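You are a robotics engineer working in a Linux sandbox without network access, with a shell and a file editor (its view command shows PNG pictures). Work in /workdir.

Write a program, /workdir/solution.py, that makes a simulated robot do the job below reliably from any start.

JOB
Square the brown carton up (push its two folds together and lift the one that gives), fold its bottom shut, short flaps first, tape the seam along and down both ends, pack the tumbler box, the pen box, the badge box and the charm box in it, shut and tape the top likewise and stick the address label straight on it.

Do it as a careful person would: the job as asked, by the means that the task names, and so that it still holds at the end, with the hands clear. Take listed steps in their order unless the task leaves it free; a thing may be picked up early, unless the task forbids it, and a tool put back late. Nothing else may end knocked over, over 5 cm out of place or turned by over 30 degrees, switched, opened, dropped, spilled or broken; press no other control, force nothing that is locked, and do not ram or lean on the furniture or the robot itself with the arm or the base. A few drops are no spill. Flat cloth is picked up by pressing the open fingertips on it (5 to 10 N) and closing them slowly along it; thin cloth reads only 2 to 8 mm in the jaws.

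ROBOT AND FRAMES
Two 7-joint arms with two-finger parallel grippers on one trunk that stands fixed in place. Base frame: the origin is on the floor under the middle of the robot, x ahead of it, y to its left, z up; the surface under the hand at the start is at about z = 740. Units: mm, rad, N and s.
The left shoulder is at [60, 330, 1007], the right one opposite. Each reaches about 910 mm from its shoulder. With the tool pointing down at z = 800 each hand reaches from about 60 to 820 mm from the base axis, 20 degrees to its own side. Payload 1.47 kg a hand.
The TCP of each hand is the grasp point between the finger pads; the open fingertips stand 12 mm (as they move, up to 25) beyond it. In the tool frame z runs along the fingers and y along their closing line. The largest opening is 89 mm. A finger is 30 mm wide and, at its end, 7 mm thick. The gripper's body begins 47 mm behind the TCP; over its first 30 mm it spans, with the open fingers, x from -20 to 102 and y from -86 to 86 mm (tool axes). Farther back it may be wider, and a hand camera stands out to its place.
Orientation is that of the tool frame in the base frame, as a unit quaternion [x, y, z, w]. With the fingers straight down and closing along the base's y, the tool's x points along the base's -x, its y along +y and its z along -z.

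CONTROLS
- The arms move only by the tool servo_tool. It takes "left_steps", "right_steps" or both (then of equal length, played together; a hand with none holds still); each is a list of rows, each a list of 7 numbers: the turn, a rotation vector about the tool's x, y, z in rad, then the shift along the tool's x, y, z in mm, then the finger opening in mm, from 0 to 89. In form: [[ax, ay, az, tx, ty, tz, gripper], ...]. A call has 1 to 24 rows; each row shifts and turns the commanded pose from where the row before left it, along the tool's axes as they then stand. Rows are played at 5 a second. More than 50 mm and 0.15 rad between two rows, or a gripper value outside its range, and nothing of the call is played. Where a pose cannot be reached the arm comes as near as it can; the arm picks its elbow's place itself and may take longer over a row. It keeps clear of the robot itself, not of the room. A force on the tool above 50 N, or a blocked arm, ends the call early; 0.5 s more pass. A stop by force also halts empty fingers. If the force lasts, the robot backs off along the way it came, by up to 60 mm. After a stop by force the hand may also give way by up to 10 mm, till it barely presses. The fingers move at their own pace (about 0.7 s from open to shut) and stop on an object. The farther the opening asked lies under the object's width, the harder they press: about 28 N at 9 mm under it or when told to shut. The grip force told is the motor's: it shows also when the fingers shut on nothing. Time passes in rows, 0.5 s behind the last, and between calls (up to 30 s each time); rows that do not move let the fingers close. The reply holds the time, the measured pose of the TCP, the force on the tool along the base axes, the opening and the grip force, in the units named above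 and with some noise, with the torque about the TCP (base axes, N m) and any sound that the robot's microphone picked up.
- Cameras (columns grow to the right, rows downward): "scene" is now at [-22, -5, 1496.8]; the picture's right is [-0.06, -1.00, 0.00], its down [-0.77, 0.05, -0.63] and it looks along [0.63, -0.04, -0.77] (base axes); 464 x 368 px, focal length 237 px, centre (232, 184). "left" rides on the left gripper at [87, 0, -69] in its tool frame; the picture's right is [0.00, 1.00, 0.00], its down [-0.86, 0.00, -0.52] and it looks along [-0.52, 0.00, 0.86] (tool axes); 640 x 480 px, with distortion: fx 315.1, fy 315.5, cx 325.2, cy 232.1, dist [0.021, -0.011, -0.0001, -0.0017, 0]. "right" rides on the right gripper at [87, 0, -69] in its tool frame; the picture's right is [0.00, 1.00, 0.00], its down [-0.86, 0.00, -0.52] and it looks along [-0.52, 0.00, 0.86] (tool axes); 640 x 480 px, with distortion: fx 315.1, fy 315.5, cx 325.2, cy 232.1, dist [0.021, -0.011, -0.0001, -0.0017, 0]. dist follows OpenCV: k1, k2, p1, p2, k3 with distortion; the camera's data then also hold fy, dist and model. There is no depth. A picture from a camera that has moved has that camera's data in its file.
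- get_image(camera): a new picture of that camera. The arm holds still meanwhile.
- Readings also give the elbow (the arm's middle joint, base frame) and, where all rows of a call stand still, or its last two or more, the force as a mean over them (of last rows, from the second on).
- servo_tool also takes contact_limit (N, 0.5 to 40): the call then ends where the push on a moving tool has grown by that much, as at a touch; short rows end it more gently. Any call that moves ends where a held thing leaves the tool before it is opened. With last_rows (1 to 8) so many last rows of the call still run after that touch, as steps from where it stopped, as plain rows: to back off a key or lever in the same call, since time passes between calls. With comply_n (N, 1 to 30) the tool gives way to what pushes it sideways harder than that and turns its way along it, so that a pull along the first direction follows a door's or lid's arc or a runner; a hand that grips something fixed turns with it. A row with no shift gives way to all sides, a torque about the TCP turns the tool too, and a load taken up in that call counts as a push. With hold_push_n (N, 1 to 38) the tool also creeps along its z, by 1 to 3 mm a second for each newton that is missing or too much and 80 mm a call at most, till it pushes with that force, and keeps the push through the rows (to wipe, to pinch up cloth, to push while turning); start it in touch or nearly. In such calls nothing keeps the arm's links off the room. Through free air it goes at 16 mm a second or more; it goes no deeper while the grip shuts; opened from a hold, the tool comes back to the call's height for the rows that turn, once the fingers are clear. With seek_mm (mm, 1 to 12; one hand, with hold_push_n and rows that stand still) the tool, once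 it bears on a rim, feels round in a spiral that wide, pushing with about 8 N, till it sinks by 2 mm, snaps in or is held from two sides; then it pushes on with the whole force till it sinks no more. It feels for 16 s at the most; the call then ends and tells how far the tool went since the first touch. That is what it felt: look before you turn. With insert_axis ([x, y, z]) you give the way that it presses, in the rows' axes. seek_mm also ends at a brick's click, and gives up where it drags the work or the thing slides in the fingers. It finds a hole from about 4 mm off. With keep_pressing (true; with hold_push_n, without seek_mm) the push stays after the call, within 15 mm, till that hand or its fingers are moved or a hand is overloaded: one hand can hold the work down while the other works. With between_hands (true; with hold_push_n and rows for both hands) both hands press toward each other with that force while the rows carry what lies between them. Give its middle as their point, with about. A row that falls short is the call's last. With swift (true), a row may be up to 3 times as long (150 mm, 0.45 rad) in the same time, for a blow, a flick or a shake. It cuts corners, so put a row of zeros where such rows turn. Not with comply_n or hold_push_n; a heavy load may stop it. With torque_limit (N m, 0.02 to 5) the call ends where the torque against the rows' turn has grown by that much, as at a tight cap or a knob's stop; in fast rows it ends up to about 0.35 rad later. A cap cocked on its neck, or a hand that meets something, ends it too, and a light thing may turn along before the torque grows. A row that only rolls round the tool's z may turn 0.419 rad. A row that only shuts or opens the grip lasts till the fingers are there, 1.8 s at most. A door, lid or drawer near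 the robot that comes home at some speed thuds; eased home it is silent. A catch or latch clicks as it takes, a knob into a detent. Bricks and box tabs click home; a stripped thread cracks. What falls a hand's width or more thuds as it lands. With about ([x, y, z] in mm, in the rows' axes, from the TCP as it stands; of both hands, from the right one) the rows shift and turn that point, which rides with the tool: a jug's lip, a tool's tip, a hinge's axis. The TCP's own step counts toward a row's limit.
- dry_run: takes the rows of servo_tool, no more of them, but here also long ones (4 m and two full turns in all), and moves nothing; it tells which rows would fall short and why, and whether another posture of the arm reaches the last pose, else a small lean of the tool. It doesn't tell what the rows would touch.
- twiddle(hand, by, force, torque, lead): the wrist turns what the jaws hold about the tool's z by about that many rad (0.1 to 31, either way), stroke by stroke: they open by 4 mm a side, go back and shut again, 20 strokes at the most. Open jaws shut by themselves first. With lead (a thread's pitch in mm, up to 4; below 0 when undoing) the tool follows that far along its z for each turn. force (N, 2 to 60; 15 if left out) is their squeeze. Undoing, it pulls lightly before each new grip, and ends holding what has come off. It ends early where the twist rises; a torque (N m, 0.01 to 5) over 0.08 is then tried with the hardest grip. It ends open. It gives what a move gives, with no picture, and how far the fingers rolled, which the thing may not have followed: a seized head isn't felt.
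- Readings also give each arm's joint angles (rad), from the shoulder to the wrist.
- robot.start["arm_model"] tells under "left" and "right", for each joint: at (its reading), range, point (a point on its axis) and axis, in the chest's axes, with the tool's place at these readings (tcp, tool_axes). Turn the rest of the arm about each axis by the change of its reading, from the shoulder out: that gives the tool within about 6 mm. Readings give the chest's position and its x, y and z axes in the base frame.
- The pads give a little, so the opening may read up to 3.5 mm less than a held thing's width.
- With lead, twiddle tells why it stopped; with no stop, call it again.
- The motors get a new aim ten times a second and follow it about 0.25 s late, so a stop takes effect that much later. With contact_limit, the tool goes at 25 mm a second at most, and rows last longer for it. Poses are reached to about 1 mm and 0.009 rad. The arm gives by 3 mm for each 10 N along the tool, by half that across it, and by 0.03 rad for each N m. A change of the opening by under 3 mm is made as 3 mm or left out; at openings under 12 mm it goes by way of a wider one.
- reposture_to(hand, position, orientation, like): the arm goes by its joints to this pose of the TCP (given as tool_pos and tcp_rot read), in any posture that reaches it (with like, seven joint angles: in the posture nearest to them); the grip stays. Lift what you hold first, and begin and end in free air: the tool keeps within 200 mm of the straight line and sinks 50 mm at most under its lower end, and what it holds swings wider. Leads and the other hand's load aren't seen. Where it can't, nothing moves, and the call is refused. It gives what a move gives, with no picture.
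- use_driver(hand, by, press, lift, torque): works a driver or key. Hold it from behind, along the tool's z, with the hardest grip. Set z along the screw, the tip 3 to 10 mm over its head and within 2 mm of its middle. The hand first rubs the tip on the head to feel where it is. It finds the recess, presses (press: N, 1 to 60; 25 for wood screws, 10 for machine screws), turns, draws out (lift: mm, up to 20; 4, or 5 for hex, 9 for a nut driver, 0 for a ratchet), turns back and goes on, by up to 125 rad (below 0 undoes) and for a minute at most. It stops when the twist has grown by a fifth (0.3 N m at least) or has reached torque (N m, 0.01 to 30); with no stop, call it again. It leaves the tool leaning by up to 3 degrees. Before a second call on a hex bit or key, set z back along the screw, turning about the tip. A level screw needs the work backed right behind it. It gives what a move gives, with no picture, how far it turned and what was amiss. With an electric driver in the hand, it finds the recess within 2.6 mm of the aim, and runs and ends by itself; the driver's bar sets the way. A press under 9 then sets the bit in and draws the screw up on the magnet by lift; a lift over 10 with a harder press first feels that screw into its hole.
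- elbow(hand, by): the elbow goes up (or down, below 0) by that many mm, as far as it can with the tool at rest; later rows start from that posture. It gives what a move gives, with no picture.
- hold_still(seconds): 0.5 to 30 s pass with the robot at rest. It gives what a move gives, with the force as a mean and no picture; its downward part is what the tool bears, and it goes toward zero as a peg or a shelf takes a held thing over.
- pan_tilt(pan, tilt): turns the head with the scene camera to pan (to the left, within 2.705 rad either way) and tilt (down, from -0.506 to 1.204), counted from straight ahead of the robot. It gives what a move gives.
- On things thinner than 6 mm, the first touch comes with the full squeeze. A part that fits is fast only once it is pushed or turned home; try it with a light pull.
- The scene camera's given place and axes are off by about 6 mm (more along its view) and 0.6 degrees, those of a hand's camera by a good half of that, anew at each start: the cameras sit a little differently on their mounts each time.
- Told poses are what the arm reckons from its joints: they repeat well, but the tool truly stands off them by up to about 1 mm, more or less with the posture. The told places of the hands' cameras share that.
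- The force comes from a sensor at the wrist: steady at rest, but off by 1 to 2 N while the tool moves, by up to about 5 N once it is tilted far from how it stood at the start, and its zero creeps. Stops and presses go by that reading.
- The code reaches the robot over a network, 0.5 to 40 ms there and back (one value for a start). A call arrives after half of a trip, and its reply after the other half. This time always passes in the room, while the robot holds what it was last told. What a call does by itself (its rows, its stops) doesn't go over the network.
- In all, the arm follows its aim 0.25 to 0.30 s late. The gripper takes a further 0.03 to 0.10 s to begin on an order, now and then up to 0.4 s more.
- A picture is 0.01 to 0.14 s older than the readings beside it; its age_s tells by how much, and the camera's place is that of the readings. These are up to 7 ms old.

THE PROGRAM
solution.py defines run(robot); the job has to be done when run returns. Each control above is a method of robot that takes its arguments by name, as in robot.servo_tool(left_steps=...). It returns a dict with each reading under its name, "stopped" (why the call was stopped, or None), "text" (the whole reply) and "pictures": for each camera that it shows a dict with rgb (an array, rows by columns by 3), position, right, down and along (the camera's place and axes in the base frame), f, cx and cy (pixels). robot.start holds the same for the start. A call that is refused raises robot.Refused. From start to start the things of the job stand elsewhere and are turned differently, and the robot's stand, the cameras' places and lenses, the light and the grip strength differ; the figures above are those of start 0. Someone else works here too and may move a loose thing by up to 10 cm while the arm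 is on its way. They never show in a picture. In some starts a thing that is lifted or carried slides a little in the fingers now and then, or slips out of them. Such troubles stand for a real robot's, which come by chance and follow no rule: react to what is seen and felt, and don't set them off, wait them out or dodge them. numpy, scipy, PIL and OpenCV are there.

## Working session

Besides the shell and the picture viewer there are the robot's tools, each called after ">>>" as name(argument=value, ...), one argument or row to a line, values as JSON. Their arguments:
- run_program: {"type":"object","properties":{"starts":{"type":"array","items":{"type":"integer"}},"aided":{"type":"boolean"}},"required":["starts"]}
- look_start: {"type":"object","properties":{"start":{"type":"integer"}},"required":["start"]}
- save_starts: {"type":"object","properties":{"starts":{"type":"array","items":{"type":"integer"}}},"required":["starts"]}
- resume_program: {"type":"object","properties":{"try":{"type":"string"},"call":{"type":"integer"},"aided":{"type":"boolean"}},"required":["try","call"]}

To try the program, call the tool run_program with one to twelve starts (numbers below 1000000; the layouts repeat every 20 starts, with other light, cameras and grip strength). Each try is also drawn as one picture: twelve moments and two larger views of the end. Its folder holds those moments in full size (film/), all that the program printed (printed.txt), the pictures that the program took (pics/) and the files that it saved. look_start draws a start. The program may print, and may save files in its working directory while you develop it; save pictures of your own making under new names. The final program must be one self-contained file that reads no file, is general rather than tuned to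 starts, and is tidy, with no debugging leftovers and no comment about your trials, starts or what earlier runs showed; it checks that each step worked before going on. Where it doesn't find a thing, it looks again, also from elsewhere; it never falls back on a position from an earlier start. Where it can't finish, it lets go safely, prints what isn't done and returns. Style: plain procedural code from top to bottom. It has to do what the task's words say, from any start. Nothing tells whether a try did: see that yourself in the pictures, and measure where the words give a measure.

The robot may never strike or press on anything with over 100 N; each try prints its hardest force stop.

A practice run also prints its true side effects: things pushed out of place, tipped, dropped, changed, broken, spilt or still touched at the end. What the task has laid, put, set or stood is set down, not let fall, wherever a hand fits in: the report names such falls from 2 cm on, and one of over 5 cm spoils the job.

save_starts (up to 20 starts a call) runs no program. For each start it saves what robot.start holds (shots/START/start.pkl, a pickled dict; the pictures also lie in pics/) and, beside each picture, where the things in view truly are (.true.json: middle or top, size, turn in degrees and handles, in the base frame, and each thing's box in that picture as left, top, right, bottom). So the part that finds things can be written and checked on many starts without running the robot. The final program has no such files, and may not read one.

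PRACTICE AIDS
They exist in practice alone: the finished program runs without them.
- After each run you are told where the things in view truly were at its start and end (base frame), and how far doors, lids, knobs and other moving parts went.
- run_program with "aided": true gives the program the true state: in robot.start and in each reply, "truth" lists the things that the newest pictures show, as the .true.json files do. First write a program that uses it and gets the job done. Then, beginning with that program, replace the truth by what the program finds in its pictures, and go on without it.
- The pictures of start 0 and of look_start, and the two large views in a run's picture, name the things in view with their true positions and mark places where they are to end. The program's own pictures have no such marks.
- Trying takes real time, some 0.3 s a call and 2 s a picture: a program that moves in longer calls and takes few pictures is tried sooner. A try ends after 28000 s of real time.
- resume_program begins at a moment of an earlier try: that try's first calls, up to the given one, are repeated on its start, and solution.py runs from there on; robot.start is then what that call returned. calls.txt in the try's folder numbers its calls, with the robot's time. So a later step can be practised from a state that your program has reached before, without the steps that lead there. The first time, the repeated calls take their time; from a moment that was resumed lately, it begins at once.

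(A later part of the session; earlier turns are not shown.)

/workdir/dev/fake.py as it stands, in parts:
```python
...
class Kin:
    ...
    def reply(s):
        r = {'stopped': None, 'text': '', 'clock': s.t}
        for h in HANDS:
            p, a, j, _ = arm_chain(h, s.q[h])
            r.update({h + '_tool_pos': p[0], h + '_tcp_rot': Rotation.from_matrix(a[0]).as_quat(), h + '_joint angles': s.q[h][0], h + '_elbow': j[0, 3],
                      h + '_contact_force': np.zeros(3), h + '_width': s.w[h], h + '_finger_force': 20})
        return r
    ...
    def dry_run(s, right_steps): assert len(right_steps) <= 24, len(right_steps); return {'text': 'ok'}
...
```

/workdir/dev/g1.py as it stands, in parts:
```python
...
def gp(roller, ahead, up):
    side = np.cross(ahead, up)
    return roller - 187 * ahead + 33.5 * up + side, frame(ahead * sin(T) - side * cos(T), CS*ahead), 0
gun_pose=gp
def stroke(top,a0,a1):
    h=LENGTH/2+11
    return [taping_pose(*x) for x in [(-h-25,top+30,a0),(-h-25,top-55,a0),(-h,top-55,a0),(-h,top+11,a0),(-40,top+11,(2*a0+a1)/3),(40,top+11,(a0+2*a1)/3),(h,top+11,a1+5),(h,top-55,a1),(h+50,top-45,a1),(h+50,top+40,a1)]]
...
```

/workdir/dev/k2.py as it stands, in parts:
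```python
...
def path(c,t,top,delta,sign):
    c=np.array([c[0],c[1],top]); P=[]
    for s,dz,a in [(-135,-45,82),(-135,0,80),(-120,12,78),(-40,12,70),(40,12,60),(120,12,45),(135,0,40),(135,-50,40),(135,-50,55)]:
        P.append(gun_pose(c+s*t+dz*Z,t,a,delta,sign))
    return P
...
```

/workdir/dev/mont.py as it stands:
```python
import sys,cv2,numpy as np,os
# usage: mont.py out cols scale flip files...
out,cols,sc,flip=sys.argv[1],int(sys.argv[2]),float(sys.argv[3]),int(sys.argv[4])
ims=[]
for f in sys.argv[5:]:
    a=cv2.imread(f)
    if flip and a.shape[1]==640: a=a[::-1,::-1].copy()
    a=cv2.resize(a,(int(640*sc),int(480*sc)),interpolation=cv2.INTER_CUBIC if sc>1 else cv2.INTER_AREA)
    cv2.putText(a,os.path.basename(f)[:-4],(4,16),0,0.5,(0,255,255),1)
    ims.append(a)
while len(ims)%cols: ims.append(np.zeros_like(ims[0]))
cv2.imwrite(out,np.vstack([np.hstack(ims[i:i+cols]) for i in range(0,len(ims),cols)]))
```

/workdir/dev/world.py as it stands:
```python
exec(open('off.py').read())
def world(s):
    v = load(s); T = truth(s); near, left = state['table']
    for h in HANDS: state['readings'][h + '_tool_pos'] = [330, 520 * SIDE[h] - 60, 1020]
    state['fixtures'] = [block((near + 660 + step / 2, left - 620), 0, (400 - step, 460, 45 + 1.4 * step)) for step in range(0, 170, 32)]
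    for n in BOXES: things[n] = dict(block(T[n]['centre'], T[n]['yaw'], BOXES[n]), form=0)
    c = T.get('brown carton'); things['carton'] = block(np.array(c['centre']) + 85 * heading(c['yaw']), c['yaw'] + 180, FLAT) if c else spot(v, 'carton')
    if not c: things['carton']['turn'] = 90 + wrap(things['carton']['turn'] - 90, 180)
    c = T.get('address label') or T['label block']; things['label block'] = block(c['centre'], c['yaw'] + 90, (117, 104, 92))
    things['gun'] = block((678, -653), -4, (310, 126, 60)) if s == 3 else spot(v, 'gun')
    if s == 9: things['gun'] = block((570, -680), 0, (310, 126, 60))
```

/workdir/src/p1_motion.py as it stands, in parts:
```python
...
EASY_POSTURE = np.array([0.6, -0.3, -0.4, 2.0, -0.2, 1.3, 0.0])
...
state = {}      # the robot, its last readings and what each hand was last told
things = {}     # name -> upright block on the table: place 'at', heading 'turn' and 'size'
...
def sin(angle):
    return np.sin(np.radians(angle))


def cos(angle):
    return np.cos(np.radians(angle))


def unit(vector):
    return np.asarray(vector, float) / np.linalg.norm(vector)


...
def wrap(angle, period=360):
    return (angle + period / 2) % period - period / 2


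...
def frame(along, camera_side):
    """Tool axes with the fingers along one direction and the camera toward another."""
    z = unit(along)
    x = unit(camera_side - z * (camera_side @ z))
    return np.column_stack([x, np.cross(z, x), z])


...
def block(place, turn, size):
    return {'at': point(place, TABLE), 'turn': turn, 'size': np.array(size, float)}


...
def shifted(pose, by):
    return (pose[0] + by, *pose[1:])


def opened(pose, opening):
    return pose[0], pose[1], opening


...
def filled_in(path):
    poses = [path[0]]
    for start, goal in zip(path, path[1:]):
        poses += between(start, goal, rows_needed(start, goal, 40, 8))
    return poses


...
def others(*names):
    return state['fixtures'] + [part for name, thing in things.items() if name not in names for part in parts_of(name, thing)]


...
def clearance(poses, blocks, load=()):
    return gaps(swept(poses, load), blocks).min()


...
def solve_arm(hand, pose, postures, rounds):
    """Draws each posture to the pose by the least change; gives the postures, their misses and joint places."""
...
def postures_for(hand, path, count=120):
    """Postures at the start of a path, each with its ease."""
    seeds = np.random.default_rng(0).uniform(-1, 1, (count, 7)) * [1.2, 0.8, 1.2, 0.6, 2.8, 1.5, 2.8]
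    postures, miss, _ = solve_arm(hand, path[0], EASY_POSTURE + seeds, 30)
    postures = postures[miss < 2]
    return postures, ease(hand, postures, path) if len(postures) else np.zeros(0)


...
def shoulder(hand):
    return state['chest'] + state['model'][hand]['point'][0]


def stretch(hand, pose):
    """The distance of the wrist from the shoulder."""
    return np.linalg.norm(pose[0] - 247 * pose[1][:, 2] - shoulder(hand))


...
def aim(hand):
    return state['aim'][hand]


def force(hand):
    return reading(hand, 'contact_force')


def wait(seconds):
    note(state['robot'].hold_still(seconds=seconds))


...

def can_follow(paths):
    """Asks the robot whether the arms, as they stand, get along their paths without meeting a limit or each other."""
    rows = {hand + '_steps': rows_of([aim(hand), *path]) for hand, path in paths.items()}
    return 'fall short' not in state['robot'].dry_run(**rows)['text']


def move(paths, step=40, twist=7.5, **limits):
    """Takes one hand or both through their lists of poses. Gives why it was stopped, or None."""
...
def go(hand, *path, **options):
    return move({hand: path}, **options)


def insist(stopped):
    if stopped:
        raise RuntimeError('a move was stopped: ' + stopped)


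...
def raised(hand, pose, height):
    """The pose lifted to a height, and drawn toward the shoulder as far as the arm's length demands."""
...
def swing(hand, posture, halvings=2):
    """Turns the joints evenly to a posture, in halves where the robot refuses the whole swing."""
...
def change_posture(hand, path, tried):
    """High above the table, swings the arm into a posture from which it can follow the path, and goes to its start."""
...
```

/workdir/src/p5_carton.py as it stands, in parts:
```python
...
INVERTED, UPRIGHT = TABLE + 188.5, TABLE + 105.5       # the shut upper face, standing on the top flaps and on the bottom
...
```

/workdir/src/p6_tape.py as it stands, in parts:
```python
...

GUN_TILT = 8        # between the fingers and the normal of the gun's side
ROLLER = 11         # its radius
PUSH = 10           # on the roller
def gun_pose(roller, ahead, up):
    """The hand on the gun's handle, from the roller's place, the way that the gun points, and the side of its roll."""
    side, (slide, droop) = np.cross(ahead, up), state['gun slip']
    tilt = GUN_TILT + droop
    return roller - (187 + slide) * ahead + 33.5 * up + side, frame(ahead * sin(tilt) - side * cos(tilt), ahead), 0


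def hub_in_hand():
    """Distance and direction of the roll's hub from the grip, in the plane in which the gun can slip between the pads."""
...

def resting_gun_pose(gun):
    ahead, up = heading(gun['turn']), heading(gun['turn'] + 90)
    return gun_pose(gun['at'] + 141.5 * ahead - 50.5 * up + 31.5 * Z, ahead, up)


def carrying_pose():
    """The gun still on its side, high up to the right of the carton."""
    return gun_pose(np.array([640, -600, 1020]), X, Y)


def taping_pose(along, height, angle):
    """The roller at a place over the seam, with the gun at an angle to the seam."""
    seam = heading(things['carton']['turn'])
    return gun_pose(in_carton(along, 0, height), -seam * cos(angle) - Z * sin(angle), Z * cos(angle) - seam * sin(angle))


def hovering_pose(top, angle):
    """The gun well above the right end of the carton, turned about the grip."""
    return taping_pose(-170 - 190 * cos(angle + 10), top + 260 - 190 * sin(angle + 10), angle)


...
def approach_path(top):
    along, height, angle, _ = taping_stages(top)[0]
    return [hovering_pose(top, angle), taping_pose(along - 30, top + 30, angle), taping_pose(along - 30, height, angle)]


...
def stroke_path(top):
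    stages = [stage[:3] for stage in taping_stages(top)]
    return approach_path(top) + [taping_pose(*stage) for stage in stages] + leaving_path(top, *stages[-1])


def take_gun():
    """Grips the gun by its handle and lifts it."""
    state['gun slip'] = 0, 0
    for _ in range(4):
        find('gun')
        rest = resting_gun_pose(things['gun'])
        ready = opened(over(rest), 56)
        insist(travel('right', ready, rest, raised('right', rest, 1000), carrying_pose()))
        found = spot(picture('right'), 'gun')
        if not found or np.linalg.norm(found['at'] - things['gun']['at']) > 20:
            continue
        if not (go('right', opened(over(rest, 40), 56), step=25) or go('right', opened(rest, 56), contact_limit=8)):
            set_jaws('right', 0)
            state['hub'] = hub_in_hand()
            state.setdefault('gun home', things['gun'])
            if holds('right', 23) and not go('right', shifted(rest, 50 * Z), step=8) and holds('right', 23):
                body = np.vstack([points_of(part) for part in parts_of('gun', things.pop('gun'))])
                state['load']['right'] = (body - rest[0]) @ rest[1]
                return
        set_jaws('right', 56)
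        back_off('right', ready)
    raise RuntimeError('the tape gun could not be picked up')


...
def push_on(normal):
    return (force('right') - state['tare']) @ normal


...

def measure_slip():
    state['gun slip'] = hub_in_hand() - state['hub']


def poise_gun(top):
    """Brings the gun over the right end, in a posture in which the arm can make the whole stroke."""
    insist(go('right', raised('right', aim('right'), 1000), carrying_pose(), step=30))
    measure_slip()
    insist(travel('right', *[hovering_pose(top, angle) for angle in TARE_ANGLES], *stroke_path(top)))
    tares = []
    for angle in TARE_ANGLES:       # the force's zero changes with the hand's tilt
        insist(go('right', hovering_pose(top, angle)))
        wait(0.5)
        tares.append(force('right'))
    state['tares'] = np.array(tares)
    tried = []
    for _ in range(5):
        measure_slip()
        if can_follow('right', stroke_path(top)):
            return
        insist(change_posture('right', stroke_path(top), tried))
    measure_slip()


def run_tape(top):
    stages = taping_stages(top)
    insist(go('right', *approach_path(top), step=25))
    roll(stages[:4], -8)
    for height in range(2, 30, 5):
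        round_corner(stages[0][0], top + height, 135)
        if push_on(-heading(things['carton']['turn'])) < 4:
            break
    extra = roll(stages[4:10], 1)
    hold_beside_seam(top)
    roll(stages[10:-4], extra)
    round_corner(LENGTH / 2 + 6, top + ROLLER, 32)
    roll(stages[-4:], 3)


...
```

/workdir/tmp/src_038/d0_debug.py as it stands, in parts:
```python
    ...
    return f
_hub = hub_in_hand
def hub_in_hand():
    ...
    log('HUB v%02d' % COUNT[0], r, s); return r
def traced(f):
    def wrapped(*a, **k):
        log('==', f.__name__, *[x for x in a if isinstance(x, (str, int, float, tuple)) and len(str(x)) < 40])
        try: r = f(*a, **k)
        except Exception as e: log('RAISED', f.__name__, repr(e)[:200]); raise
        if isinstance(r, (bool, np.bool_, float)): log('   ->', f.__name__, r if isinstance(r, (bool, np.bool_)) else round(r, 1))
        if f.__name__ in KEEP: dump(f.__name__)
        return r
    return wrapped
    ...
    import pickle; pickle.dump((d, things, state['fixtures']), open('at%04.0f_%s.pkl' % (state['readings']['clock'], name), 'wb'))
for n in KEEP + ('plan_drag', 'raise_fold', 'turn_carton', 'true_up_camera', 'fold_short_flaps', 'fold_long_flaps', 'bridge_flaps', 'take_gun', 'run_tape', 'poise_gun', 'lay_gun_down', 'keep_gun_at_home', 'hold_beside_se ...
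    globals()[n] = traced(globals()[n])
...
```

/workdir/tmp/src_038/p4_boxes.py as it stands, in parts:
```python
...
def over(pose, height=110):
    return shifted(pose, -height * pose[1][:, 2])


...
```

```bash
cd /workdir; cat dev/fake.py; cat dev/h5.py; cat dev/off.py; nproc; ls runs | tail -20; cat runs/040*/log.txt | tail -40
```

```text
exec(open('world.py').read())
import copy, traceback
REAL = dict(globals())
class Kin:
    class Refused(Exception): pass
    def __init__(s, start):
        s.start = start; s.q = {h: np.array(start[h + '_joint angles'], float)[None] for h in HANDS}; s.w = {h: 89 for h in HANDS}; s.t = 0; s.cmd = {}
    def reply(s):
        r = {'stopped': None, 'text': '', 'clock': s.t}
        for h in HANDS:
            p, a, j, _ = arm_chain(h, s.q[h])
            r.update({h + '_tool_pos': p[0], h + '_tcp_rot': Rotation.from_matrix(a[0]).as_quat(), h + '_joint angles': s.q[h][0], h + '_elbow': j[0, 3],
                      h + '_contact_force': np.zeros(3), h + '_width': s.w[h], h + '_finger_force': 20})
        return r
    def servo_tool(s, left_steps=None, right_steps=None, **k):
        for h, rows in (('left', left_steps), ('right', right_steps)):
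            if not rows: continue
            assert len(rows) <= 24
            p, a, _, _ = arm_chain(h, s.q[h]); p, a = p[0], a[0]
            for r in rows:
                assert np.linalg.norm(r[:3]) <= 0.15 and np.linalg.norm(r[3:6]) <= 50 and 0 <= r[6] <= 89, r
                p = p + a @ r[3:6]; a = a @ Rotation.from_rotvec(r[:3]).as_matrix(); s.w[h] = r[6]
                s.q[h], miss, _ = solve_arm(h, (p, a), s.q[h], 4)
        s.t += 0.2 * len(left_steps or right_steps) + 0.6
        return s.reply()
    def dry_run(s, right_steps): assert len(right_steps) <= 24, len(right_steps); return {'text': 'ok'}
    def hold_still(s, seconds): s.t += seconds; return s.reply()
    def reposture_to(s, hand, position, like, orientation): s.q[hand] = np.array(like)[None]; s.t += 4; print('P' + hand[0], end=' '); return s.reply()
_move = move
def move(paths, *a, **k):
    r = _move(paths, *a, **k)
    if r: print('[%s: %s]' % ('<'.join(f.name for f in traceback.extract_stack()[-2:-6:-1] if f.name != 'go'), r), end=' ')
    return r
_cp = change_posture
def change_posture(*a):
    r = _cp(*a)
    if r and 'no posture' in r: print('[%s: %s]' % ('<'.join(f.name for f in traceback.extract_stack()[-3:-6:-1]), r), end=' ')
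    if r and 'no posture' in r and os.environ.get('V'):
        hand, path, _ = a; print('\n  at', aim(hand)[0], reading(hand, 'joint angles'), 'clear now %.0f' % clearance([aim(hand)], others(), state['load'][hand]), 'to', path[0][0], len(path))
        height = max(TABLE + max(170, things['carton']['size'][2]) + 100, TABLE + 100 + np.linalg.norm(np.reshape(state['load'][hand], (-1, 3)), axis=1).max(initial=0))
        print('  path alone %.2f' % max(postures_for(hand, path, 200)[1], default=-9))
        for entry in [raised(hand, path[0], height), raised(hand, (np.array([380, 400 * SIDE[hand], height]), *path[0][1:]), height)]:
            q, sc = postures_for(hand, way_over(hand, entry, path[0]) + path[1:]); print('  entry', entry[0], len(q), (sc > 0.05).sum(), 'best %.2f' % max(sc, default=-9), 'swing', sorted(round(swing_room(hand, x)) for x in q[sc > 0.05])[-4:])
    return r
def picture(c): return None
def spot(view, name): return dict(copy.deepcopy(things[name]), clear=True, form=0) if name != 'carton' else dict(things[name], size=np.array(state['carton forms'][0][0], float), clear=True, form=0)
def find_flat_carton():
    if 'goal' in state: things['carton'] = state.pop('goal')
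    state['carton forms'] = [solid(FLAT)]; find('carton')
_pd = plan_drag
def plan_drag(c): w, p = _pd(c); state['goal'] = w[-1]; print('drag', end=' '); return w, p
def holds(h, w): return True
def hub_in_hand(): return np.array([80., 0]) + (np.array([4, DROOP]) if 'gun' not in things else 0)
def push_on(*a): return PUSH if a[1] != 135 else 0
def tape_share(*a): return 1
def sample(*a): return np.array([99])
def coloured(*a): return 0
def match(view, name, shapes, at, turns): return dict(at=at, turn=turns[0], seen=1)
def bear_down(h, pose, n): go(h, pose); return 0
def lower(h, pose): go(h, pose); return 0
def force(h):
    n = sys._getframe(1).f_code.co_name, sys._getframe(2).f_code.co_name
    return -5 * heading(things['carton']['turn']) if 'raise_fold' in n else 10 * SIDE[h] * Y if 'turn_carton' in n else np.zeros(3)
def survey(): [park(h) for h in HANDS]
_carry = carry
def carry(name, hand, *a): print('%s:%s' % (hand[0], name[:3]), end=' '); return _carry(name, hand, *a)
_begin = begin
FAKE = dict(globals())
for s in map(int, sys.argv[1:]):
    DROOP = 12 * (s % 2); begin = _begin
    globals().update({n: REAL[n] for n in ('picture', 'spot', 'sample', 'coloured', 'match')}); world(s); globals().update({n: FAKE[n] for n in ('picture', 'spot', 'sample', 'coloured', 'match')}); t0 = time.time(); k = Kin(state['robot'].start); state['robot'] = k; state['readings'].update(k.reply()); state['aim'] = {h: (*measured(h)[:2], 89) for h in HANDS}
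    for key in ('gun home', 'roller at', 'goal', 'carton held'): state.pop(key, None)
    def begin(r): pass
    print(s, end=': '); run(k); print('   sim %.0f cpu %.0f' % (k.t, time.time() - t0), flush=True)
exec(open('world.py').read())
np.set_printoptions(precision=2)
world(3); things.pop('gun')
low,high=state['model']['right']['range'].T
def swivel(pose,j):
    w=pose[0]-247*pose[1][:,2]; n_=unit(w-shoulder('right')); up=unit(Z-n_*(n_@Z)); rt=np.cross(n_,up); e=j[:,3]-shoulder('right'); return np.degrees(np.arctan2(e@rt,e@up))
def sols(pose, n=600):
    seeds=np.random.default_rng(0).uniform(-1,1,(n,7))*[1,0.8,1,0.5,1.5,0.6,3]+[1.3,-1.2,-1.2,2.0,0,0.9,0]
    q,miss,j=solve_arm('right',pose,seeds,30); k=(miss<1)&(q[:,5]>0)&(q[:,1]<0); q,j=q[k],j[k]
    return q,swivel(pose,j)
def trace(q, path):
    Q=[];J=[];M=[]
    for pose in filled_in(path):
        q, miss, j = solve_arm('right', pose, q, 3); Q.append(q); J.append(j); M.append(miss)
    return np.array(Q),np.array(J),np.array(M)
flip=int(sys.argv[1]); F=spin(Z,180*flip)
for t in (8,16,24,32,40):
  res={}
  for wp in ((470,-230),(520,-230),(530,-190),(480,-180)):
    for top in (INVERTED,UPRIGHT):
        things['carton']=block(wp,120,(247,177,top-740)); state['gun slip']=3,t-GUN_TILT
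        p=[(a,b@F,c) for a,b,c in stroke_path(top)][1:]
        q,psi=sols(p[0]); P=(60,75,90,105)
        idx=[np.argmin(abs(psi-x)) for x in P]; Q,J,M=trace(q[idx],p)
        for n,x in enumerate(P):
            mar=np.minimum(Q[:,n]-low,high-Q[:,n]).min(0)
            res.setdefault(x,[]).append([abs(psi[idx[n]]-x),mar.min(),mar.argmin()+1,Q[:,n,5].min(),np.linalg.norm(J[:,n,3,:2]-[-50,0],axis=1).min(),J[:,n,3,2].min(),M[:,n].max(),*Q[0,n],*Q[-3,n]])
  for x,r in res.items():
    r=np.array(r); print('flip',flip,'tilt',t,'psi',x,'dpsi %.0f margin %.2f J%d j6min %.2f body %.0f elz %.0f miss %.0f'%(r[:,0].max(),r[:,1].min(),r[r[:,1].argmin(),2],r[:,3].min(),r[:,4].min(),r[:,5].min(),r[:,6].max()),r[1,7:14],r[1,14:])
import json, glob, sys, time, pickle, os
for f in sorted(glob.glob('/workdir/src/p[1-8]_*.py')): exec(open(f).read())
np.set_printoptions(precision=1, suppress=True, linewidth=200)
def shot(p):
    c = json.load(open(p[:-4] + '.json')); c['rgb'] = cv2.imread(p)[..., ::-1].copy(); return c
class Fake:
    def get_image(self, camera): return {'pictures': {camera: self.s}}
def load(s):
    r = Fake(); r.start = pickle.load(open(f'/workdir/shots/{s % 20}/start.pkl', 'rb')); begin(r)
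    v = view_of(f'/workdir/shots/{s % 20}/pics/000_scene.png', 'scene'); state['table'] = find_table(v); state['carton forms'] = [solid(FLAT)]; return v
def view_of(p, cam):
    state['robot'].s = shot(p); return picture(cam)
def hand_from_camera(p, hand):
    c = shot(p); C = np.column_stack([[0, 1, 0], [-0.8554, 0, -0.518], [-0.518, 0, 0.8554]])
    R = np.column_stack([c['right'], c['down'], c['along']]) @ C.T
    state['readings'][hand + '_tool_pos'] = c['position'] - R @ CAMERA_AT; state['readings'][hand + '_tcp_rot'] = Rotation.from_matrix(R).as_quat()
    state['readings'][HANDS[hand == 'left'] + '_tool_pos'] = [330, -520 * SIDE[hand] - 60, 1020]
def truth(s):
    return {t['name']: t for f in glob.glob('/workdir/shots/%d/pics/*.true.json' % s) for t in json.load(open(f))['things']}
def overlay(v, shape, at, turn, im=None):
    if im is None: im = np.clip(cv2.cvtColor(cv2.merge([v['hue'], v['saturation'], v['value']]), cv2.COLOR_HSV2BGR) * 200, 0, 255).astype(np.uint8)
    m = silhouette(v, shape, at, turn); im[cv2.morphologyEx(m, cv2.MORPH_GRADIENT, np.ones((2, 2))) > 0] = (0, 0, 255); return im
2
031_start18
031_start2
031_start3
031_start6
032_start0
032_start3
032_start7
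033_start3
034_start3
035_start3
036_start3
037_start3
038_start1
038_start12
038_start14
038_start4
038_start5
038_start9
039_start3
040_start3
20 travel<run r [ 614 -668  881] F[-0.3 -0.1  0.5] w55.9  
20 None
21 run<<module> r [ 625 -669  812] F[ 0.1 -0.2  0.4] w55.9  
23 run<<module> r [ 633 -669  773] F[ 0.1 -0.1  0.3] w55.9  
24 set_jaws<run r [ 633 -668  773] F[0.3 1.5 1.6] w22.1  
24 b10 right centre [-43.2  16.8  12. ] handle [48.3 -0.3 -4.7] tilt 10.3 [0.3 1.5 1.6] [0.07, -0.12, 0.12] [-0.3  0.8 -0.4  1.5  0.5  0.7  2.4]
27 run<<module> r [ 632 -669  853] F[ 0.1  0.1 -4.3] w22.1  
28 c10 right centre [-44.1  17.   28.7] handle [ 30.4   0.4 -26.9] tilt 36.8 [ 0.1  0.  -4.2] [-0.06, 0.3, 0.0] [-0.3  0.7 -0.4  1.5  0.4  0.9  2.4]
30 run<<module> r [ 532 -610  973] F[ 0.2 -0.3 -4.1] w22.1  
34 d10 right centre [-43.8  17.3  29.1] handle [ 30.5   0.8 -27.5] tilt 37.3 [ 0.1 -0.2 -4.1] [-0.03, 0.3, 0.01] [-0.1  0.2 -0.5  1.9  0.2  1.   2.5]
36 run<<module> r [ 633 -670  833] F[-0.5 -0.2 -1.9] w22.1  
36 == lower right
38 lower<run r [ 633 -669  785] F[-0.1 -0.1 -1.9] w22.1  
41 lower<run r [ 633 -670  773] F[0.2 0.  1. ] w22.1  STOP stopped in row 12 (right hand): the force on the tool changed by as much as was asked; the commanded pose now 
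41    -> lower 0.6
41 e10 right centre [-43.8  16.6  11.9] handle [48.7 -0.3 -4.3] tilt 9.9 [0.2 0.  1. ] [-0.14, 0.12, 0.0] [-0.3  0.8 -0.4  1.5  0.5  0.8  2.4]
42 set_jaws<release r [ 632 -670  773] F[ 0.3 -0.1  0.1] w55.9  
44 back_off<run r [ 613 -668  881] F[ 0.2 -0.1 -0.1] w55.9  
45 back_off<run r [ 613 -668  881] F[ 0.3 -0.1 -0.1] w55.9  
50 travel<look r [ 632 -630 1032] F[-0.2 -0.2 -0.1] w88.8  
50 SPOT v02 gun [ 677.3 -662.8] 356.2 form 0 clear true [679.0, -657.0, 769.0] -5.0
56 travel<run r [ 595 -674  876] F[-0.1 -0.2 -0.1] w55.9  
56 None
57 run<<module> r [ 618 -676  810] F[-0.2 -0.2  0.1] w55.9  
59 run<<module> r [ 631 -677  772] F[ 0.1 -0.1  0. ] w55.9  
60 set_jaws<run r [ 631 -677  772] F[-0.3  0.8  0.6] w22.1  
60 b19 right centre [-43.3  16.8  17.9] handle [ 45.6  -0.9 -13. ] tilt 19.2 [-0.3  0.8  0.6] [0.19, 0.09, 0.09] [-0.3  0.8 -0.3  1.6  0.7  0.6  2.1]
63 run<<module> r [ 630 -676  852] F[-0.1 -0.2 -4.1] w22.1  
65 c19 right centre [-42.8  16.5  30.8] handle [ 30.6  -0.1 -27. ] tilt 38.2 [ 0.  -0.2 -4.1] [-0.03, 0.3, 0.01] [-0.3  0.6 -0.4  1.6  0.6  0.7  2.2]
67 run<<module> r [ 530 -615  971] F[ 0.  -0.2 -4.2] w22.1  
70 d19 right centre [-42.   16.6  30.5] handle [ 30.9  -0.3 -27.8] tilt 38.7 [-0.1  0.  -4.3] [-0.06, 0.27, 0.01] [-0.1  0.1 -0.5  2.   0.3  0.8  2.4]
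72 run<<module> r [ 632 -676  832] F[ 0.2 -0.4 -4. ] w22.1  
72 == lower right
74 lower<run r [ 631 -676  784] F[ 0.1 -0.4 -2.1] w22.1  
77 lower<run r [ 632 -677  772] F[-0.1 -0.4 -0.4] w22.1  STOP stopped in row 11 (right hand): the force on the tool changed by as much as was asked; the commanded pose now 
77    -> lower -0.4
77 e19 right centre [-42.8  16.9  18.2] handle [ 45.1  -0.1 -12.4] tilt 19.1 [-0.1 -0.4 -0.4] [0.06, -0.14, -0.02] [-0.3  0.8 -0.3  1.6  0.7  0.6  2.1]
78 set_jaws<release r [ 632 -677  772] F[ 0.1 -0.3  0. ] w55.9  
81 back_off<run r [ 595 -673  876] F[-0.2 -0.2  0. ] w55.9  
81 back_off<run r [ 595 -673  876] F[-0.2 -0.2  0. ] w55.9  
```

```bash
cd /workdir; grep HUB runs/039_start3/log.txt runs/038_start12/log.txt | cut -c1-200; ls runs/040_start3; python3 dev/mont.py tmp/m.png 3 0.6 0 runs/040_start3/{a19,b10,b19,c19,d10,s19}.png; cat dev/world.py
```

```text
runs/039_start3/log.txt:38 HUB v08 [ 74.7 -12.7] true centre [47.4  2.9 16.8] handle [-46.5   3.   -1. ]
runs/039_start3/log.txt:44 HUB v09 [96.  18.1] true centre [51.4 24.7 17.1] handle [-28.2 -25.4   0.1]
runs/039_start3/log.txt:52 HUB v10 [96.3 18.2] true centre [51.3 24.7 17.1] handle [-27.3 -26.    0.6]
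runs/038_start12/log.txt:323 HUB v16 [ 78.1 -12.3] true centre [43.7  3.4 18.2] handle [-49.7   3.2   0.2]
runs/038_start12/log.txt:328 HUB v17 [80.4 -8.2] true centre [44.8  5.3 17.8] handle [-49.2  -0.9   0. ]
runs/038_start12/log.txt:346 HUB v18 [83.6 -3.1] true centre [45.2  8.6 17.6] handle [-46.6  -6.1  -0. ]
runs/038_start12/log.txt:351 HUB v19 [83.3 -2.8] true centre [45.3  8.1 17. ] handle [-46.8  -6.7   0.7]
runs/038_start12/log.txt:356 HUB v20 [83.  -2.8] true centre [45.4  8.3 17.6] handle [-46.5  -6.2   0.3]
runs/038_start12/log.txt:358 HUB v21 [83.8 -3. ] true centre [46.4  8.4 17.5] handle [-46.4  -6.6   0.5]
runs/038_start12/log.txt:361 HUB v22 [83.8 -3. ] true centre [45.9  8.5 17.1] handle [-46.6  -6.3   0.2]
runs/038_start12/log.txt:364 HUB v23 [83.5 -2.8] true centre [45.8  8.8 16.7] handle [-47.   -6.1   0.8]
runs/038_start12/log.txt:487 HUB v30 [ 77.4 -11.4] true centre [43.4  4.3 17.2] handle [-49.9   4.4  -1.1]
runs/038_start12/log.txt:492 HUB v31 [91.   9.7] true centre [46.8 18.7 17.7] handle [-39.3 -16.8   0.3]
runs/038_start12/log.txt:509 HUB v32 [93.8 14.7] true centre [46.9 22.4 16.8] handle [-36.5 -20.1   0.4]
runs/038_start12/log.txt:511 HUB v33 [94.1 15.2] true centre [47.  22.4 17.4] handle [-36.  -20.7   0.4]
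runs/038_start12/log.txt:516 HUB v34 [93.8 14.8] true centre [47.4 21.8 17.3] handle [-36.2 -21.1   0.5]
runs/038_start12/log.txt:590 HUB v41 [ 76.7 -14.1] true centre [42.7  0.9 17. ] handle [-50.6   2.6  -0.8]
runs/038_start12/log.txt:596 HUB v42 [ 80.  -10.4] true centre [43.9  3.3 17. ] handle [-49.2  -2.5   0.1]
runs/038_start12/log.txt:614 HUB v43 [79.8 -9.7] true centre [44.2  4.1 17.6] handle [-48.7  -1.7   0.6]
runs/038_start12/log.txt:618 HUB v44 [79.5 -9.2] true centre [44.2  3.7 16.7] handle [-49.5  -1.7   0.9]
runs/038_start12/log.txt:623 HUB v45 [79.3 -9.7] true centre [44.3  4.1 17.3] handle [-48.9  -1.7   0. ]
runs/038_start12/log.txt:626 HUB v46 [80.1 -9.7] true centre [43.8  3.4 17.3] handle [-48.8  -2.1   0.7]
runs/038_start12/log.txt:629 HUB v47 [79.5 -9.4] true centre [44.3  3.7 17.4] handle [-49.   -2.1   0.4]
runs/038_start12/log.txt:633 HUB v48 [84.6 -5.9] true centre [47.3  5.5 17.3] handle [-45.5  -6.4  -0. ]
a10.json
a10.png
a19.json
a19.png
b10.json
b10.png
b19.json
b19.png
c10.json
c10.png
c19.json
c19.png
calls.txt
d10.json
d10.png
d19.json
d19.png
e10.json
e10.png
e19.json
e19.png
film
film.png
log.txt
pics
printed.txt
s10.json
s10.png
s19.json
s19.png
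solution.py
v01.json
v01.png
v02.json
v02.png
exec(open('off.py').read())
def world(s):
    v = load(s); T = truth(s); near, left = state['table']
    for h in HANDS: state['readings'][h + '_tool_pos'] = [330, 520 * SIDE[h] - 60, 1020]
    state['fixtures'] = [block((near + 660 + step / 2, left - 620), 0, (400 - step, 460, 45 + 1.4 * step)) for step in range(0, 170, 32)]
    for n in BOXES: things[n] = dict(block(T[n]['centre'], T[n]['yaw'], BOXES[n]), form=0)
    c = T.get('brown carton'); things['carton'] = block(np.array(c['centre']) + 85 * heading(c['yaw']), c['yaw'] + 180, FLAT) if c else spot(v, 'carton')
    if not c: things['carton']['turn'] = 90 + wrap(things['carton']['turn'] - 90, 180)
    c = T.get('address label') or T['label block']; things['label block'] = block(c['centre'], c['yaw'] + 90, (117, 104, 92))
    things['gun'] = block((678, -653), -4, (310, 126, 60)) if s == 3 else spot(v, 'gun')
    if s == 9: things['gun'] = block((570, -680), 0, (310, 126, 60))
```

View /workdir/tmp/m.png

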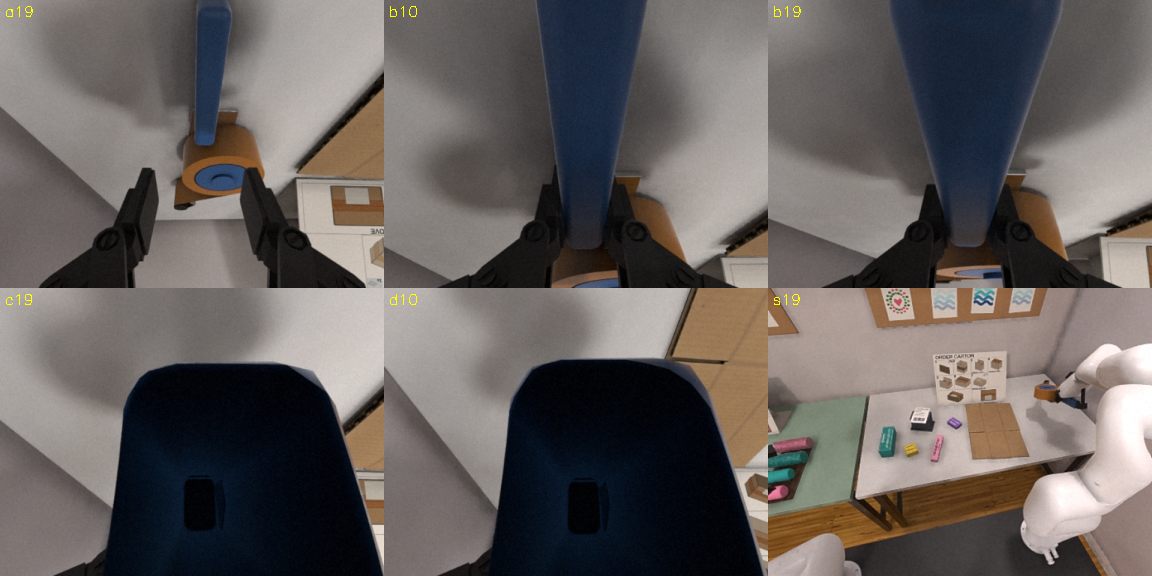

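```bash
cd /workdir; python3 - <<'EOF'
import re
p='src/p6_tape.py'; s=open(p).read()
s=s.replace('''GUN_TILT = 8        # between the fingers and the normal of the gun's side
''','''GUN_TILT = 38       # of the fingers from the normal of the gun's side; the handle's end then rests against the hand
TAPING_POSTURE = np.array([1.6, -1.6, -1.45, 1.5, -0.5, 1.2, -0.25])       # the elbow out to the right
''')
a=s.index("    side, (slide, droop)"); b=s.index("def resting_gun_pose")
s=s[:a]+'''    side = np.cross(ahead, up)
    return roller - 187 * ahead + 33.5 * up + side, frame(ahead * sin(GUN_TILT) - side * cos(GUN_TILT), -ahead), 0


'''+s[b:]
s=s.replace("    state['gun slip'] = 0, 0\n","").replace("            state['hub'] = hub_in_hand()\n","")
a=s.index("def measure_slip"); b=s.index("def run_tape")
s=s[:a]+'''def poise_gun(top):
    """Brings the gun over the right end, in the posture in which the arm can make the whole stroke."""
    hover = approach_path(top)[0]
    entry = shifted(hover, np.array([0, -120, 0]))
    insist(go('right', raised('right', aim('right'), 1000), carrying_pose(), step=30))
    if not swing('right', solve_arm('right', entry, TAPING_POSTURE[None], 30)[0][0]):
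        insist(change_posture('right', [entry, *stroke_path(top)], []))
    insist(go('right', entry, hover))
    wait(0.5)
    state['tare'] = force('right')      # the gun's weight, and the sensor's zero at this tilt


'''+s[b:]
open(p,'w').write(s)
p='src/p1_motion.py'; s=open(p).read()
a=s.index("def can_follow"); b=s.index("def move(")
s=s[:a]+s[b:]
open(p,'w').write(s)
p='src/d0_debug.py'; s=open(p).read()
a=s.index("_hub = hub_in_hand"); b=s.index("def traced")
s=s[:a]+s[b:]
s=s.replace("'can_follow', ","")
open(p,'w').write(s)
p='dev/fake.py'; s=open(p).read()
s=s.replace("    def dry_run(s, right_steps): assert len(right_steps) <= 24, len(right_steps); return {'text': 'ok'}\n","    def elbow(s, hand, by): return s.reply()\n")
s=re.sub(r"def hub_in_hand.*\n","",s)
s=s.replace("def push_on(*a): return PUSH if a[1] != 135 else 0","def push_on(*a): return PUSH if sys._getframe(1).f_code.co_name == 'roll' else 0")
open(p,'w').write(s)
EOF
cat > dev/h6.py <<'EOF'
exec(open('world.py').read())
np.set_printoptions(precision=2)
def swivel(pose,j):
    w=pose[0]-247*pose[1][:,2]; n_=unit(w-shoulder('right')); up=unit(Z-n_*(n_@Z)); rt=np.cross(n_,up); e=j[:,3]-shoulder('right'); return np.degrees(np.arctan2(e@rt,e@up))
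def trace(q, path):
    Q=[];J=[];M=[]
    for pose in filled_in(path):
        q, miss, j = solve_arm('right', pose, q, 3); Q.append(q); J.append(j); M.append(miss)
    return np.array(Q),np.array(J),np.array(M)
for s in range(20):
    world(s); g=things.pop('gun'); rest=resting_gun_pose(g); path=[opened(over(rest),56), rest, raised('right',rest,1000), carrying_pose()]
    q,sc=postures_for('right',path); cost=0.05*abs(q-EASY_POSTURE)[:,:4].sum(1)-sc; i=np.argmin(cost)
    Q,J,M=trace(q[i:i+1],path)
    print(s,g['at'][:2].round(),round(wrap(g['turn'])),'stretch %.0f %.0f'%(stretch('right',path[0]),stretch('right',rest)),'ease %.2f'%sc[i],q[i],Q[-1,0],'clear %.0f'%clearance(filled_in(path[:2]),others('carton')))
low,high=state['model']['right']['range'].T
for t in (36,40,44):
  GUN_TILT=t
  for wp in ((470,-230),(520,-230),(530,-190),(480,-180)):
    for top in (INVERTED,UPRIGHT):
        things['carton']=block(wp,120,(247,177,top-740))
        hover=approach_path(top)[0]; entry=shifted(hover,np.array([0,-120,0])); q,miss,j=solve_arm('right',entry,TAPING_POSTURE[None],30)
        p=[entry]+stroke_path(top)+[taping_pose(135/3,top+110,36),hovering_pose(top,60)]; Q,J,M=trace(q,p); mar=np.minimum(Q[:,0]-low,high-Q[:,0]).min(0)
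        print(t,wp,top,'psi %.0f'%swivel(entry,j)[0],q[0],'margin %.2f J%d j6 %.2f body %.0f elz %.0f miss %.0f jump %.2f'%(mar.min(),mar.argmin()+1,Q[:,0,5].min(),np.linalg.norm(J[:,0,3,:2]-[-50,0],axis=1).min(),J[:,0,3,2].min(),M.max(),abs(np.diff(Q[:,0],axis=0)).max()),Q[-1,0])
EOF
cd dev; python3 h6.py
```

```text
0 [ 466. -575.] 12 stretch 355 375 ease 0.50 [ 0.03 -0.16 -0.99  2.59  0.97  0.59  1.14] [-0.12 -0.46 -0.5   2.51  0.33  0.51  2.26] clear 276
1 [ 620. -541.] 14 stretch 427 466 ease 0.50 [-0.23  0.19 -0.41  2.28  1.26  0.59  1.22] [-0.24 -0.43 -0.39  2.5   0.44  0.53  2.18] clear 217
2 [ 545. -504.] -3 stretch 287 342 ease 0.50 [ 0.04  0.11 -0.97  2.63 -1.51 -0.58 -2.36] [ 0.16  0.04 -1.06  1.98 -2.39 -0.84 -1.33] clear 159
3 [ 678. -653.] -4 stretch 479 533 ease 0.50 [-0.15  0.41 -0.5   2.05  1.38  0.49  1.45] [-0.04 -0.48 -0.58  2.51  0.25  0.5   2.32] clear 206
4 [ 562. -637.] 13 stretch 459 485 ease 0.50 [-0.5   0.25 -0.41  2.19  1.15  0.76  1.14] [-0.36 -0.41 -0.27  2.49  0.53  0.56  2.12] clear 275
5 [ 482. -451.] 35 stretch 364 371 ease 0.50 [ 0.53 -0.38 -1.33  2.61  0.53  0.58  1.28] [-0.08 -0.47 -0.54  2.51  0.3   0.51  2.29] clear 201
6 [ 602. -497.] -12 stretch 311 376 ease 0.50 [ 0.55  0.17 -1.23  2.63 -1.17 -0.45 -2.29] [ 0.4   0.07 -1.32  1.99 -2.34 -0.86 -1.37] clear 297
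7 [ 589. -593.] 8 stretch 419 458 ease 0.50 [-0.24  0.17 -0.5   2.31  1.28  0.6   1.2 ] [-0.2  -0.44 -0.42  2.5   0.41  0.53  2.2 ] clear 282
8 [ 529. -493.] 13 stretch 323 360 ease 0.50 [ 0.02 -0.17 -0.65  2.66  1.19  0.41  1.21] [-0.17 -0.44 -0.45  2.5   0.38  0.52  2.22] clear 277
9 [ 570. -680.] 0 stretch 443 483 ease 0.50 [-0.43  0.25 -0.44  2.22  1.28  0.61  1.24] [-0.27 -0.42 -0.35  2.5   0.47  0.54  2.16] clear 214
10 [ 571. -495.] 22 stretch 391 421 ease 0.50 [-0.22  0.06 -0.43  2.43  1.18  0.63  1.13] [-0.3  -0.42 -0.33  2.5   0.49  0.55  2.15] clear 216
11 [ 431. -592.] 10 stretch 346 362 ease 0.50 [-0.11 -0.22 -0.97  2.63  0.88  0.59  1.15] [-0.17 -0.44 -0.45  2.5   0.38  0.52  2.22] clear 282
12 [ 587. -643.] 6 stretch 446 483 ease 0.50 [-0.33  0.25 -0.5   2.22  1.27  0.65  1.22] [-0.22 -0.43 -0.4   2.5   0.43  0.53  2.19] clear 200
13 [ 570. -653.] 4 stretch 436 474 ease 0.50 [-0.3   0.23 -0.56  2.25  1.28  0.65  1.2 ] [-0.19 -0.44 -0.43  2.5   0.4   0.52  2.21] clear 199
14 [ 639. -568.] 11 stretch 447 489 ease 0.50 [-0.25  0.26 -0.4   2.2   1.28  0.59  1.26] [-0.21 -0.43 -0.41  2.5   0.42  0.53  2.2 ] clear 268
15 [ 456. -513.] 12 stretch 294 319 ease 0.50 [ 0.79 -1.11 -1.37  2.46  2.13 -0.68 -0.17] [ 1.13 -0.88 -1.19  2.    2.25 -0.91  0.16] clear 277
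16 [ 596. -611.] 21 stretch 491 514 ease 0.50 [-0.46  0.34 -0.41  2.07  1.12  0.85  1.13] [-0.32 -0.41 -0.31  2.5   0.5   0.55  2.13] clear 246
17 [ 507. -659.] -11 stretch 349 397 ease 0.50 [ 0.7  -0.33 -1.48  2.59  0.97  0.07  1.52] [ 1.47  0.61 -2.31  2.42  1.18  1.01  1.69] clear 287
18 [ 682. -504.] 31 stretch 520 547 ease 0.50 [-0.19  0.44 -0.45  1.94  1.16  0.87  1.19] [-0.17 -0.44 -0.46  2.51  0.38  0.52  2.22] clear 224
19 [ 708. -627.] 36 stretch 645 657 ease 0.50 [-0.49  0.82 -0.43  1.33  1.08  1.2   1.22] [-0.17 -0.44 -0.45  2.51  0.38  0.52  2.22] clear 228
36 (470, -230) 928.5 psi 96 [ 1.42 -1.37 -1.15  1.66 -0.32  1.24  0.05] margin 0.42 J2 j6 0.56 body 266 elz 1003 miss 0 jump 0.17 [ 1.03 -0.97 -0.91  2.31 -1.09  0.57 -0.18]
36 (470, -230) 845.5 psi 97 [ 1.35 -1.49 -1.25  1.82 -0.4   1.16 -0.02] margin 0.32 J2 j6 0.34 body 223 elz 966 miss 0 jump 0.16 [ 1.   -0.93 -1.08  2.45 -1.33  0.36 -0.02]
36 (520, -230) 928.5 psi 96 [ 1.59 -1.34 -1.2   1.49 -0.35  1.25  0.03] margin 0.43 J2 j6 0.51 body 263 elz 1005 miss 0 jump 0.16 [ 1.21 -0.87 -1.06  2.17 -1.12  0.53 -0.16]
36 (520, -230) 845.5 psi 96 [ 1.51 -1.46 -1.28  1.66 -0.41  1.15 -0.04] margin 0.32 J2 j6 0.25 body 214 elz 968 miss 0 jump 0.18 [ 1.19 -0.81 -1.23  2.3  -1.36  0.31  0.01]
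36 (530, -190) 928.5 psi 95 [ 1.6  -1.34 -1.19  1.58 -0.37  1.15  0.08] margin 0.44 J2 j6 0.47 body 239 elz 1006 miss 0 jump 0.15 [ 1.26 -0.78 -1.06  2.15 -1.15  0.5  -0.06]
36 (530, -190) 845.5 psi 95 [ 1.53 -1.45 -1.29  1.75 -0.44  1.06  0.01] margin 0.33 J2 j6 0.18 body 195 elz 968 miss 0 jump 0.19 [ 1.23 -0.67 -1.23  2.28 -1.37  0.24  0.16]
36 (480, -180) 928.5 psi 95 [ 1.44 -1.37 -1.14  1.79 -0.35  1.12  0.11] margin 0.43 J2 j6 0.50 body 238 elz 1005 miss 0 jump 0.14 [ 1.08 -0.86 -0.88  2.3  -1.13  0.53 -0.03]
36 (480, -180) 845.5 psi 96 [ 1.37 -1.49 -1.25  1.94 -0.43  1.03  0.04] margin 0.33 J2 j6 0.22 body 200 elz 968 miss 0 jump 0.17 [ 1.01 -0.76 -1.03  2.44 -1.38  0.28  0.18]
40 (470, -230) 928.5 psi 95 [ 1.48 -1.34 -1.16  1.57 -0.31  1.34  0.04] margin 0.45 J2 j6 0.68 body 256 elz 1011 miss 0 jump 0.16 [ 1.06 -0.96 -0.89  2.27 -1.1   0.68 -0.15]
40 (470, -230) 845.5 psi 96 [ 1.4  -1.46 -1.25  1.74 -0.38  1.25 -0.04] margin 0.35 J2 j6 0.47 body 213 elz 975 miss 0 jump 0.16 [ 1.04 -0.96 -1.05  2.43 -1.34  0.5   0.  ]
40 (520, -230) 928.5 psi 95 [ 1.65 -1.31 -1.21  1.38 -0.33  1.36  0.02] margin 0.46 J2 j6 0.63 body 253 elz 1013 miss 0 jump 0.18 [ 1.24 -0.87 -1.03  2.13 -1.14  0.65 -0.13]
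40 (520, -230) 845.5 psi 95 [ 1.57 -1.43 -1.29  1.57 -0.4   1.26 -0.05] margin 0.35 J2 j6 0.41 body 204 elz 977 miss 0 jump 0.18 [ 1.23 -0.87 -1.19  2.27 -1.37  0.47  0.03]
40 (530, -190) 928.5 psi 94 [ 1.66 -1.31 -1.21  1.48 -0.35  1.26  0.06] margin 0.46 J2 j6 0.59 body 227 elz 1014 miss 0 jump 0.16 [ 1.31 -0.8  -1.04  2.11 -1.17  0.63 -0.03]
40 (530, -190) 845.5 psi 95 [ 1.58 -1.43 -1.29  1.66 -0.42  1.16 -0.01] margin 0.35 J2 j6 0.35 body 181 elz 977 miss 0 jump 0.16 [ 1.29 -0.77 -1.19  2.25 -1.4   0.45  0.16]
40 (480, -180) 928.5 psi 94 [ 1.49 -1.34 -1.14  1.7  -0.33  1.22  0.1 ] margin 0.46 J2 j6 0.62 body 226 elz 1012 miss 0 jump 0.14 [ 1.13 -0.87 -0.86  2.26 -1.14  0.66 -0.01]
40 (480, -180) 845.5 psi 95 [ 1.42 -1.46 -1.25  1.87 -0.41  1.13  0.03] margin 0.36 J2 j6 0.39 body 186 elz 976 miss 0 jump 0.14 [ 1.1  -0.84 -1.01  2.41 -1.38  0.48  0.18]
44 (470, -230) 928.5 psi 94 [ 1.53 -1.31 -1.17  1.47 -0.29  1.45  0.02] margin 0.48 J2 j6 0.79 body 246 elz 1019 miss 0 jump 0.16 [ 1.1  -0.95 -0.86  2.23 -1.11  0.79 -0.12]
44 (470, -230) 845.5 psi 95 [ 1.45 -1.43 -1.26  1.66 -0.37  1.35 -0.05] margin 0.38 J2 j6 0.60 body 203 elz 984 miss 0 jump 0.16 [ 1.08 -0.98 -1.01  2.4  -1.33  0.64  0.02]
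44 (520, -230) 928.5 psi 94 [ 1.72 -1.27 -1.23  1.26 -0.32  1.48  0.  ] margin 0.49 J2 j6 0.74 body 242 elz 1021 miss 0 jump 0.20 [ 1.28 -0.87 -1.01  2.09 -1.15  0.76 -0.11]
44 (520, -230) 845.5 psi 94 [ 1.62 -1.4  -1.3   1.47 -0.38  1.36 -0.07] margin 0.38 J2 j6 0.54 body 194 elz 985 miss 0 jump 0.19 [ 1.27 -0.9  -1.16  2.25 -1.37  0.61  0.04]
44 (530, -190) 928.5 psi 93 [ 1.72 -1.28 -1.22  1.37 -0.33  1.37  0.05] margin 0.49 J2 j6 0.71 body 214 elz 1021 miss 0 jump 0.17 [ 1.36 -0.81 -1.02  2.07 -1.18  0.76 -0.01]
44 (530, -190) 845.5 psi 94 [ 1.63 -1.4  -1.29  1.57 -0.4   1.26 -0.02] margin 0.38 J2 j6 0.50 body 169 elz 985 miss 0 jump 0.17 [ 1.35 -0.82 -1.16  2.23 -1.4   0.61  0.16]
44 (480, -180) 928.5 psi 93 [ 1.54 -1.31 -1.16  1.61 -0.31  1.32  0.08] margin 0.49 J2 j6 0.73 body 214 elz 1021 miss 0 jump 0.14 [ 1.18 -0.87 -0.85  2.22 -1.14  0.78  0.01]
44 (480, -180) 845.5 psi 94 [ 1.46 -1.43 -1.25  1.78 -0.39  1.22  0.01] margin 0.38 J2 j6 0.52 body 174 elz 984 miss 0 jump 0.14 [ 1.16 -0.88 -0.99  2.39 -1.37  0.63  0.18]
```

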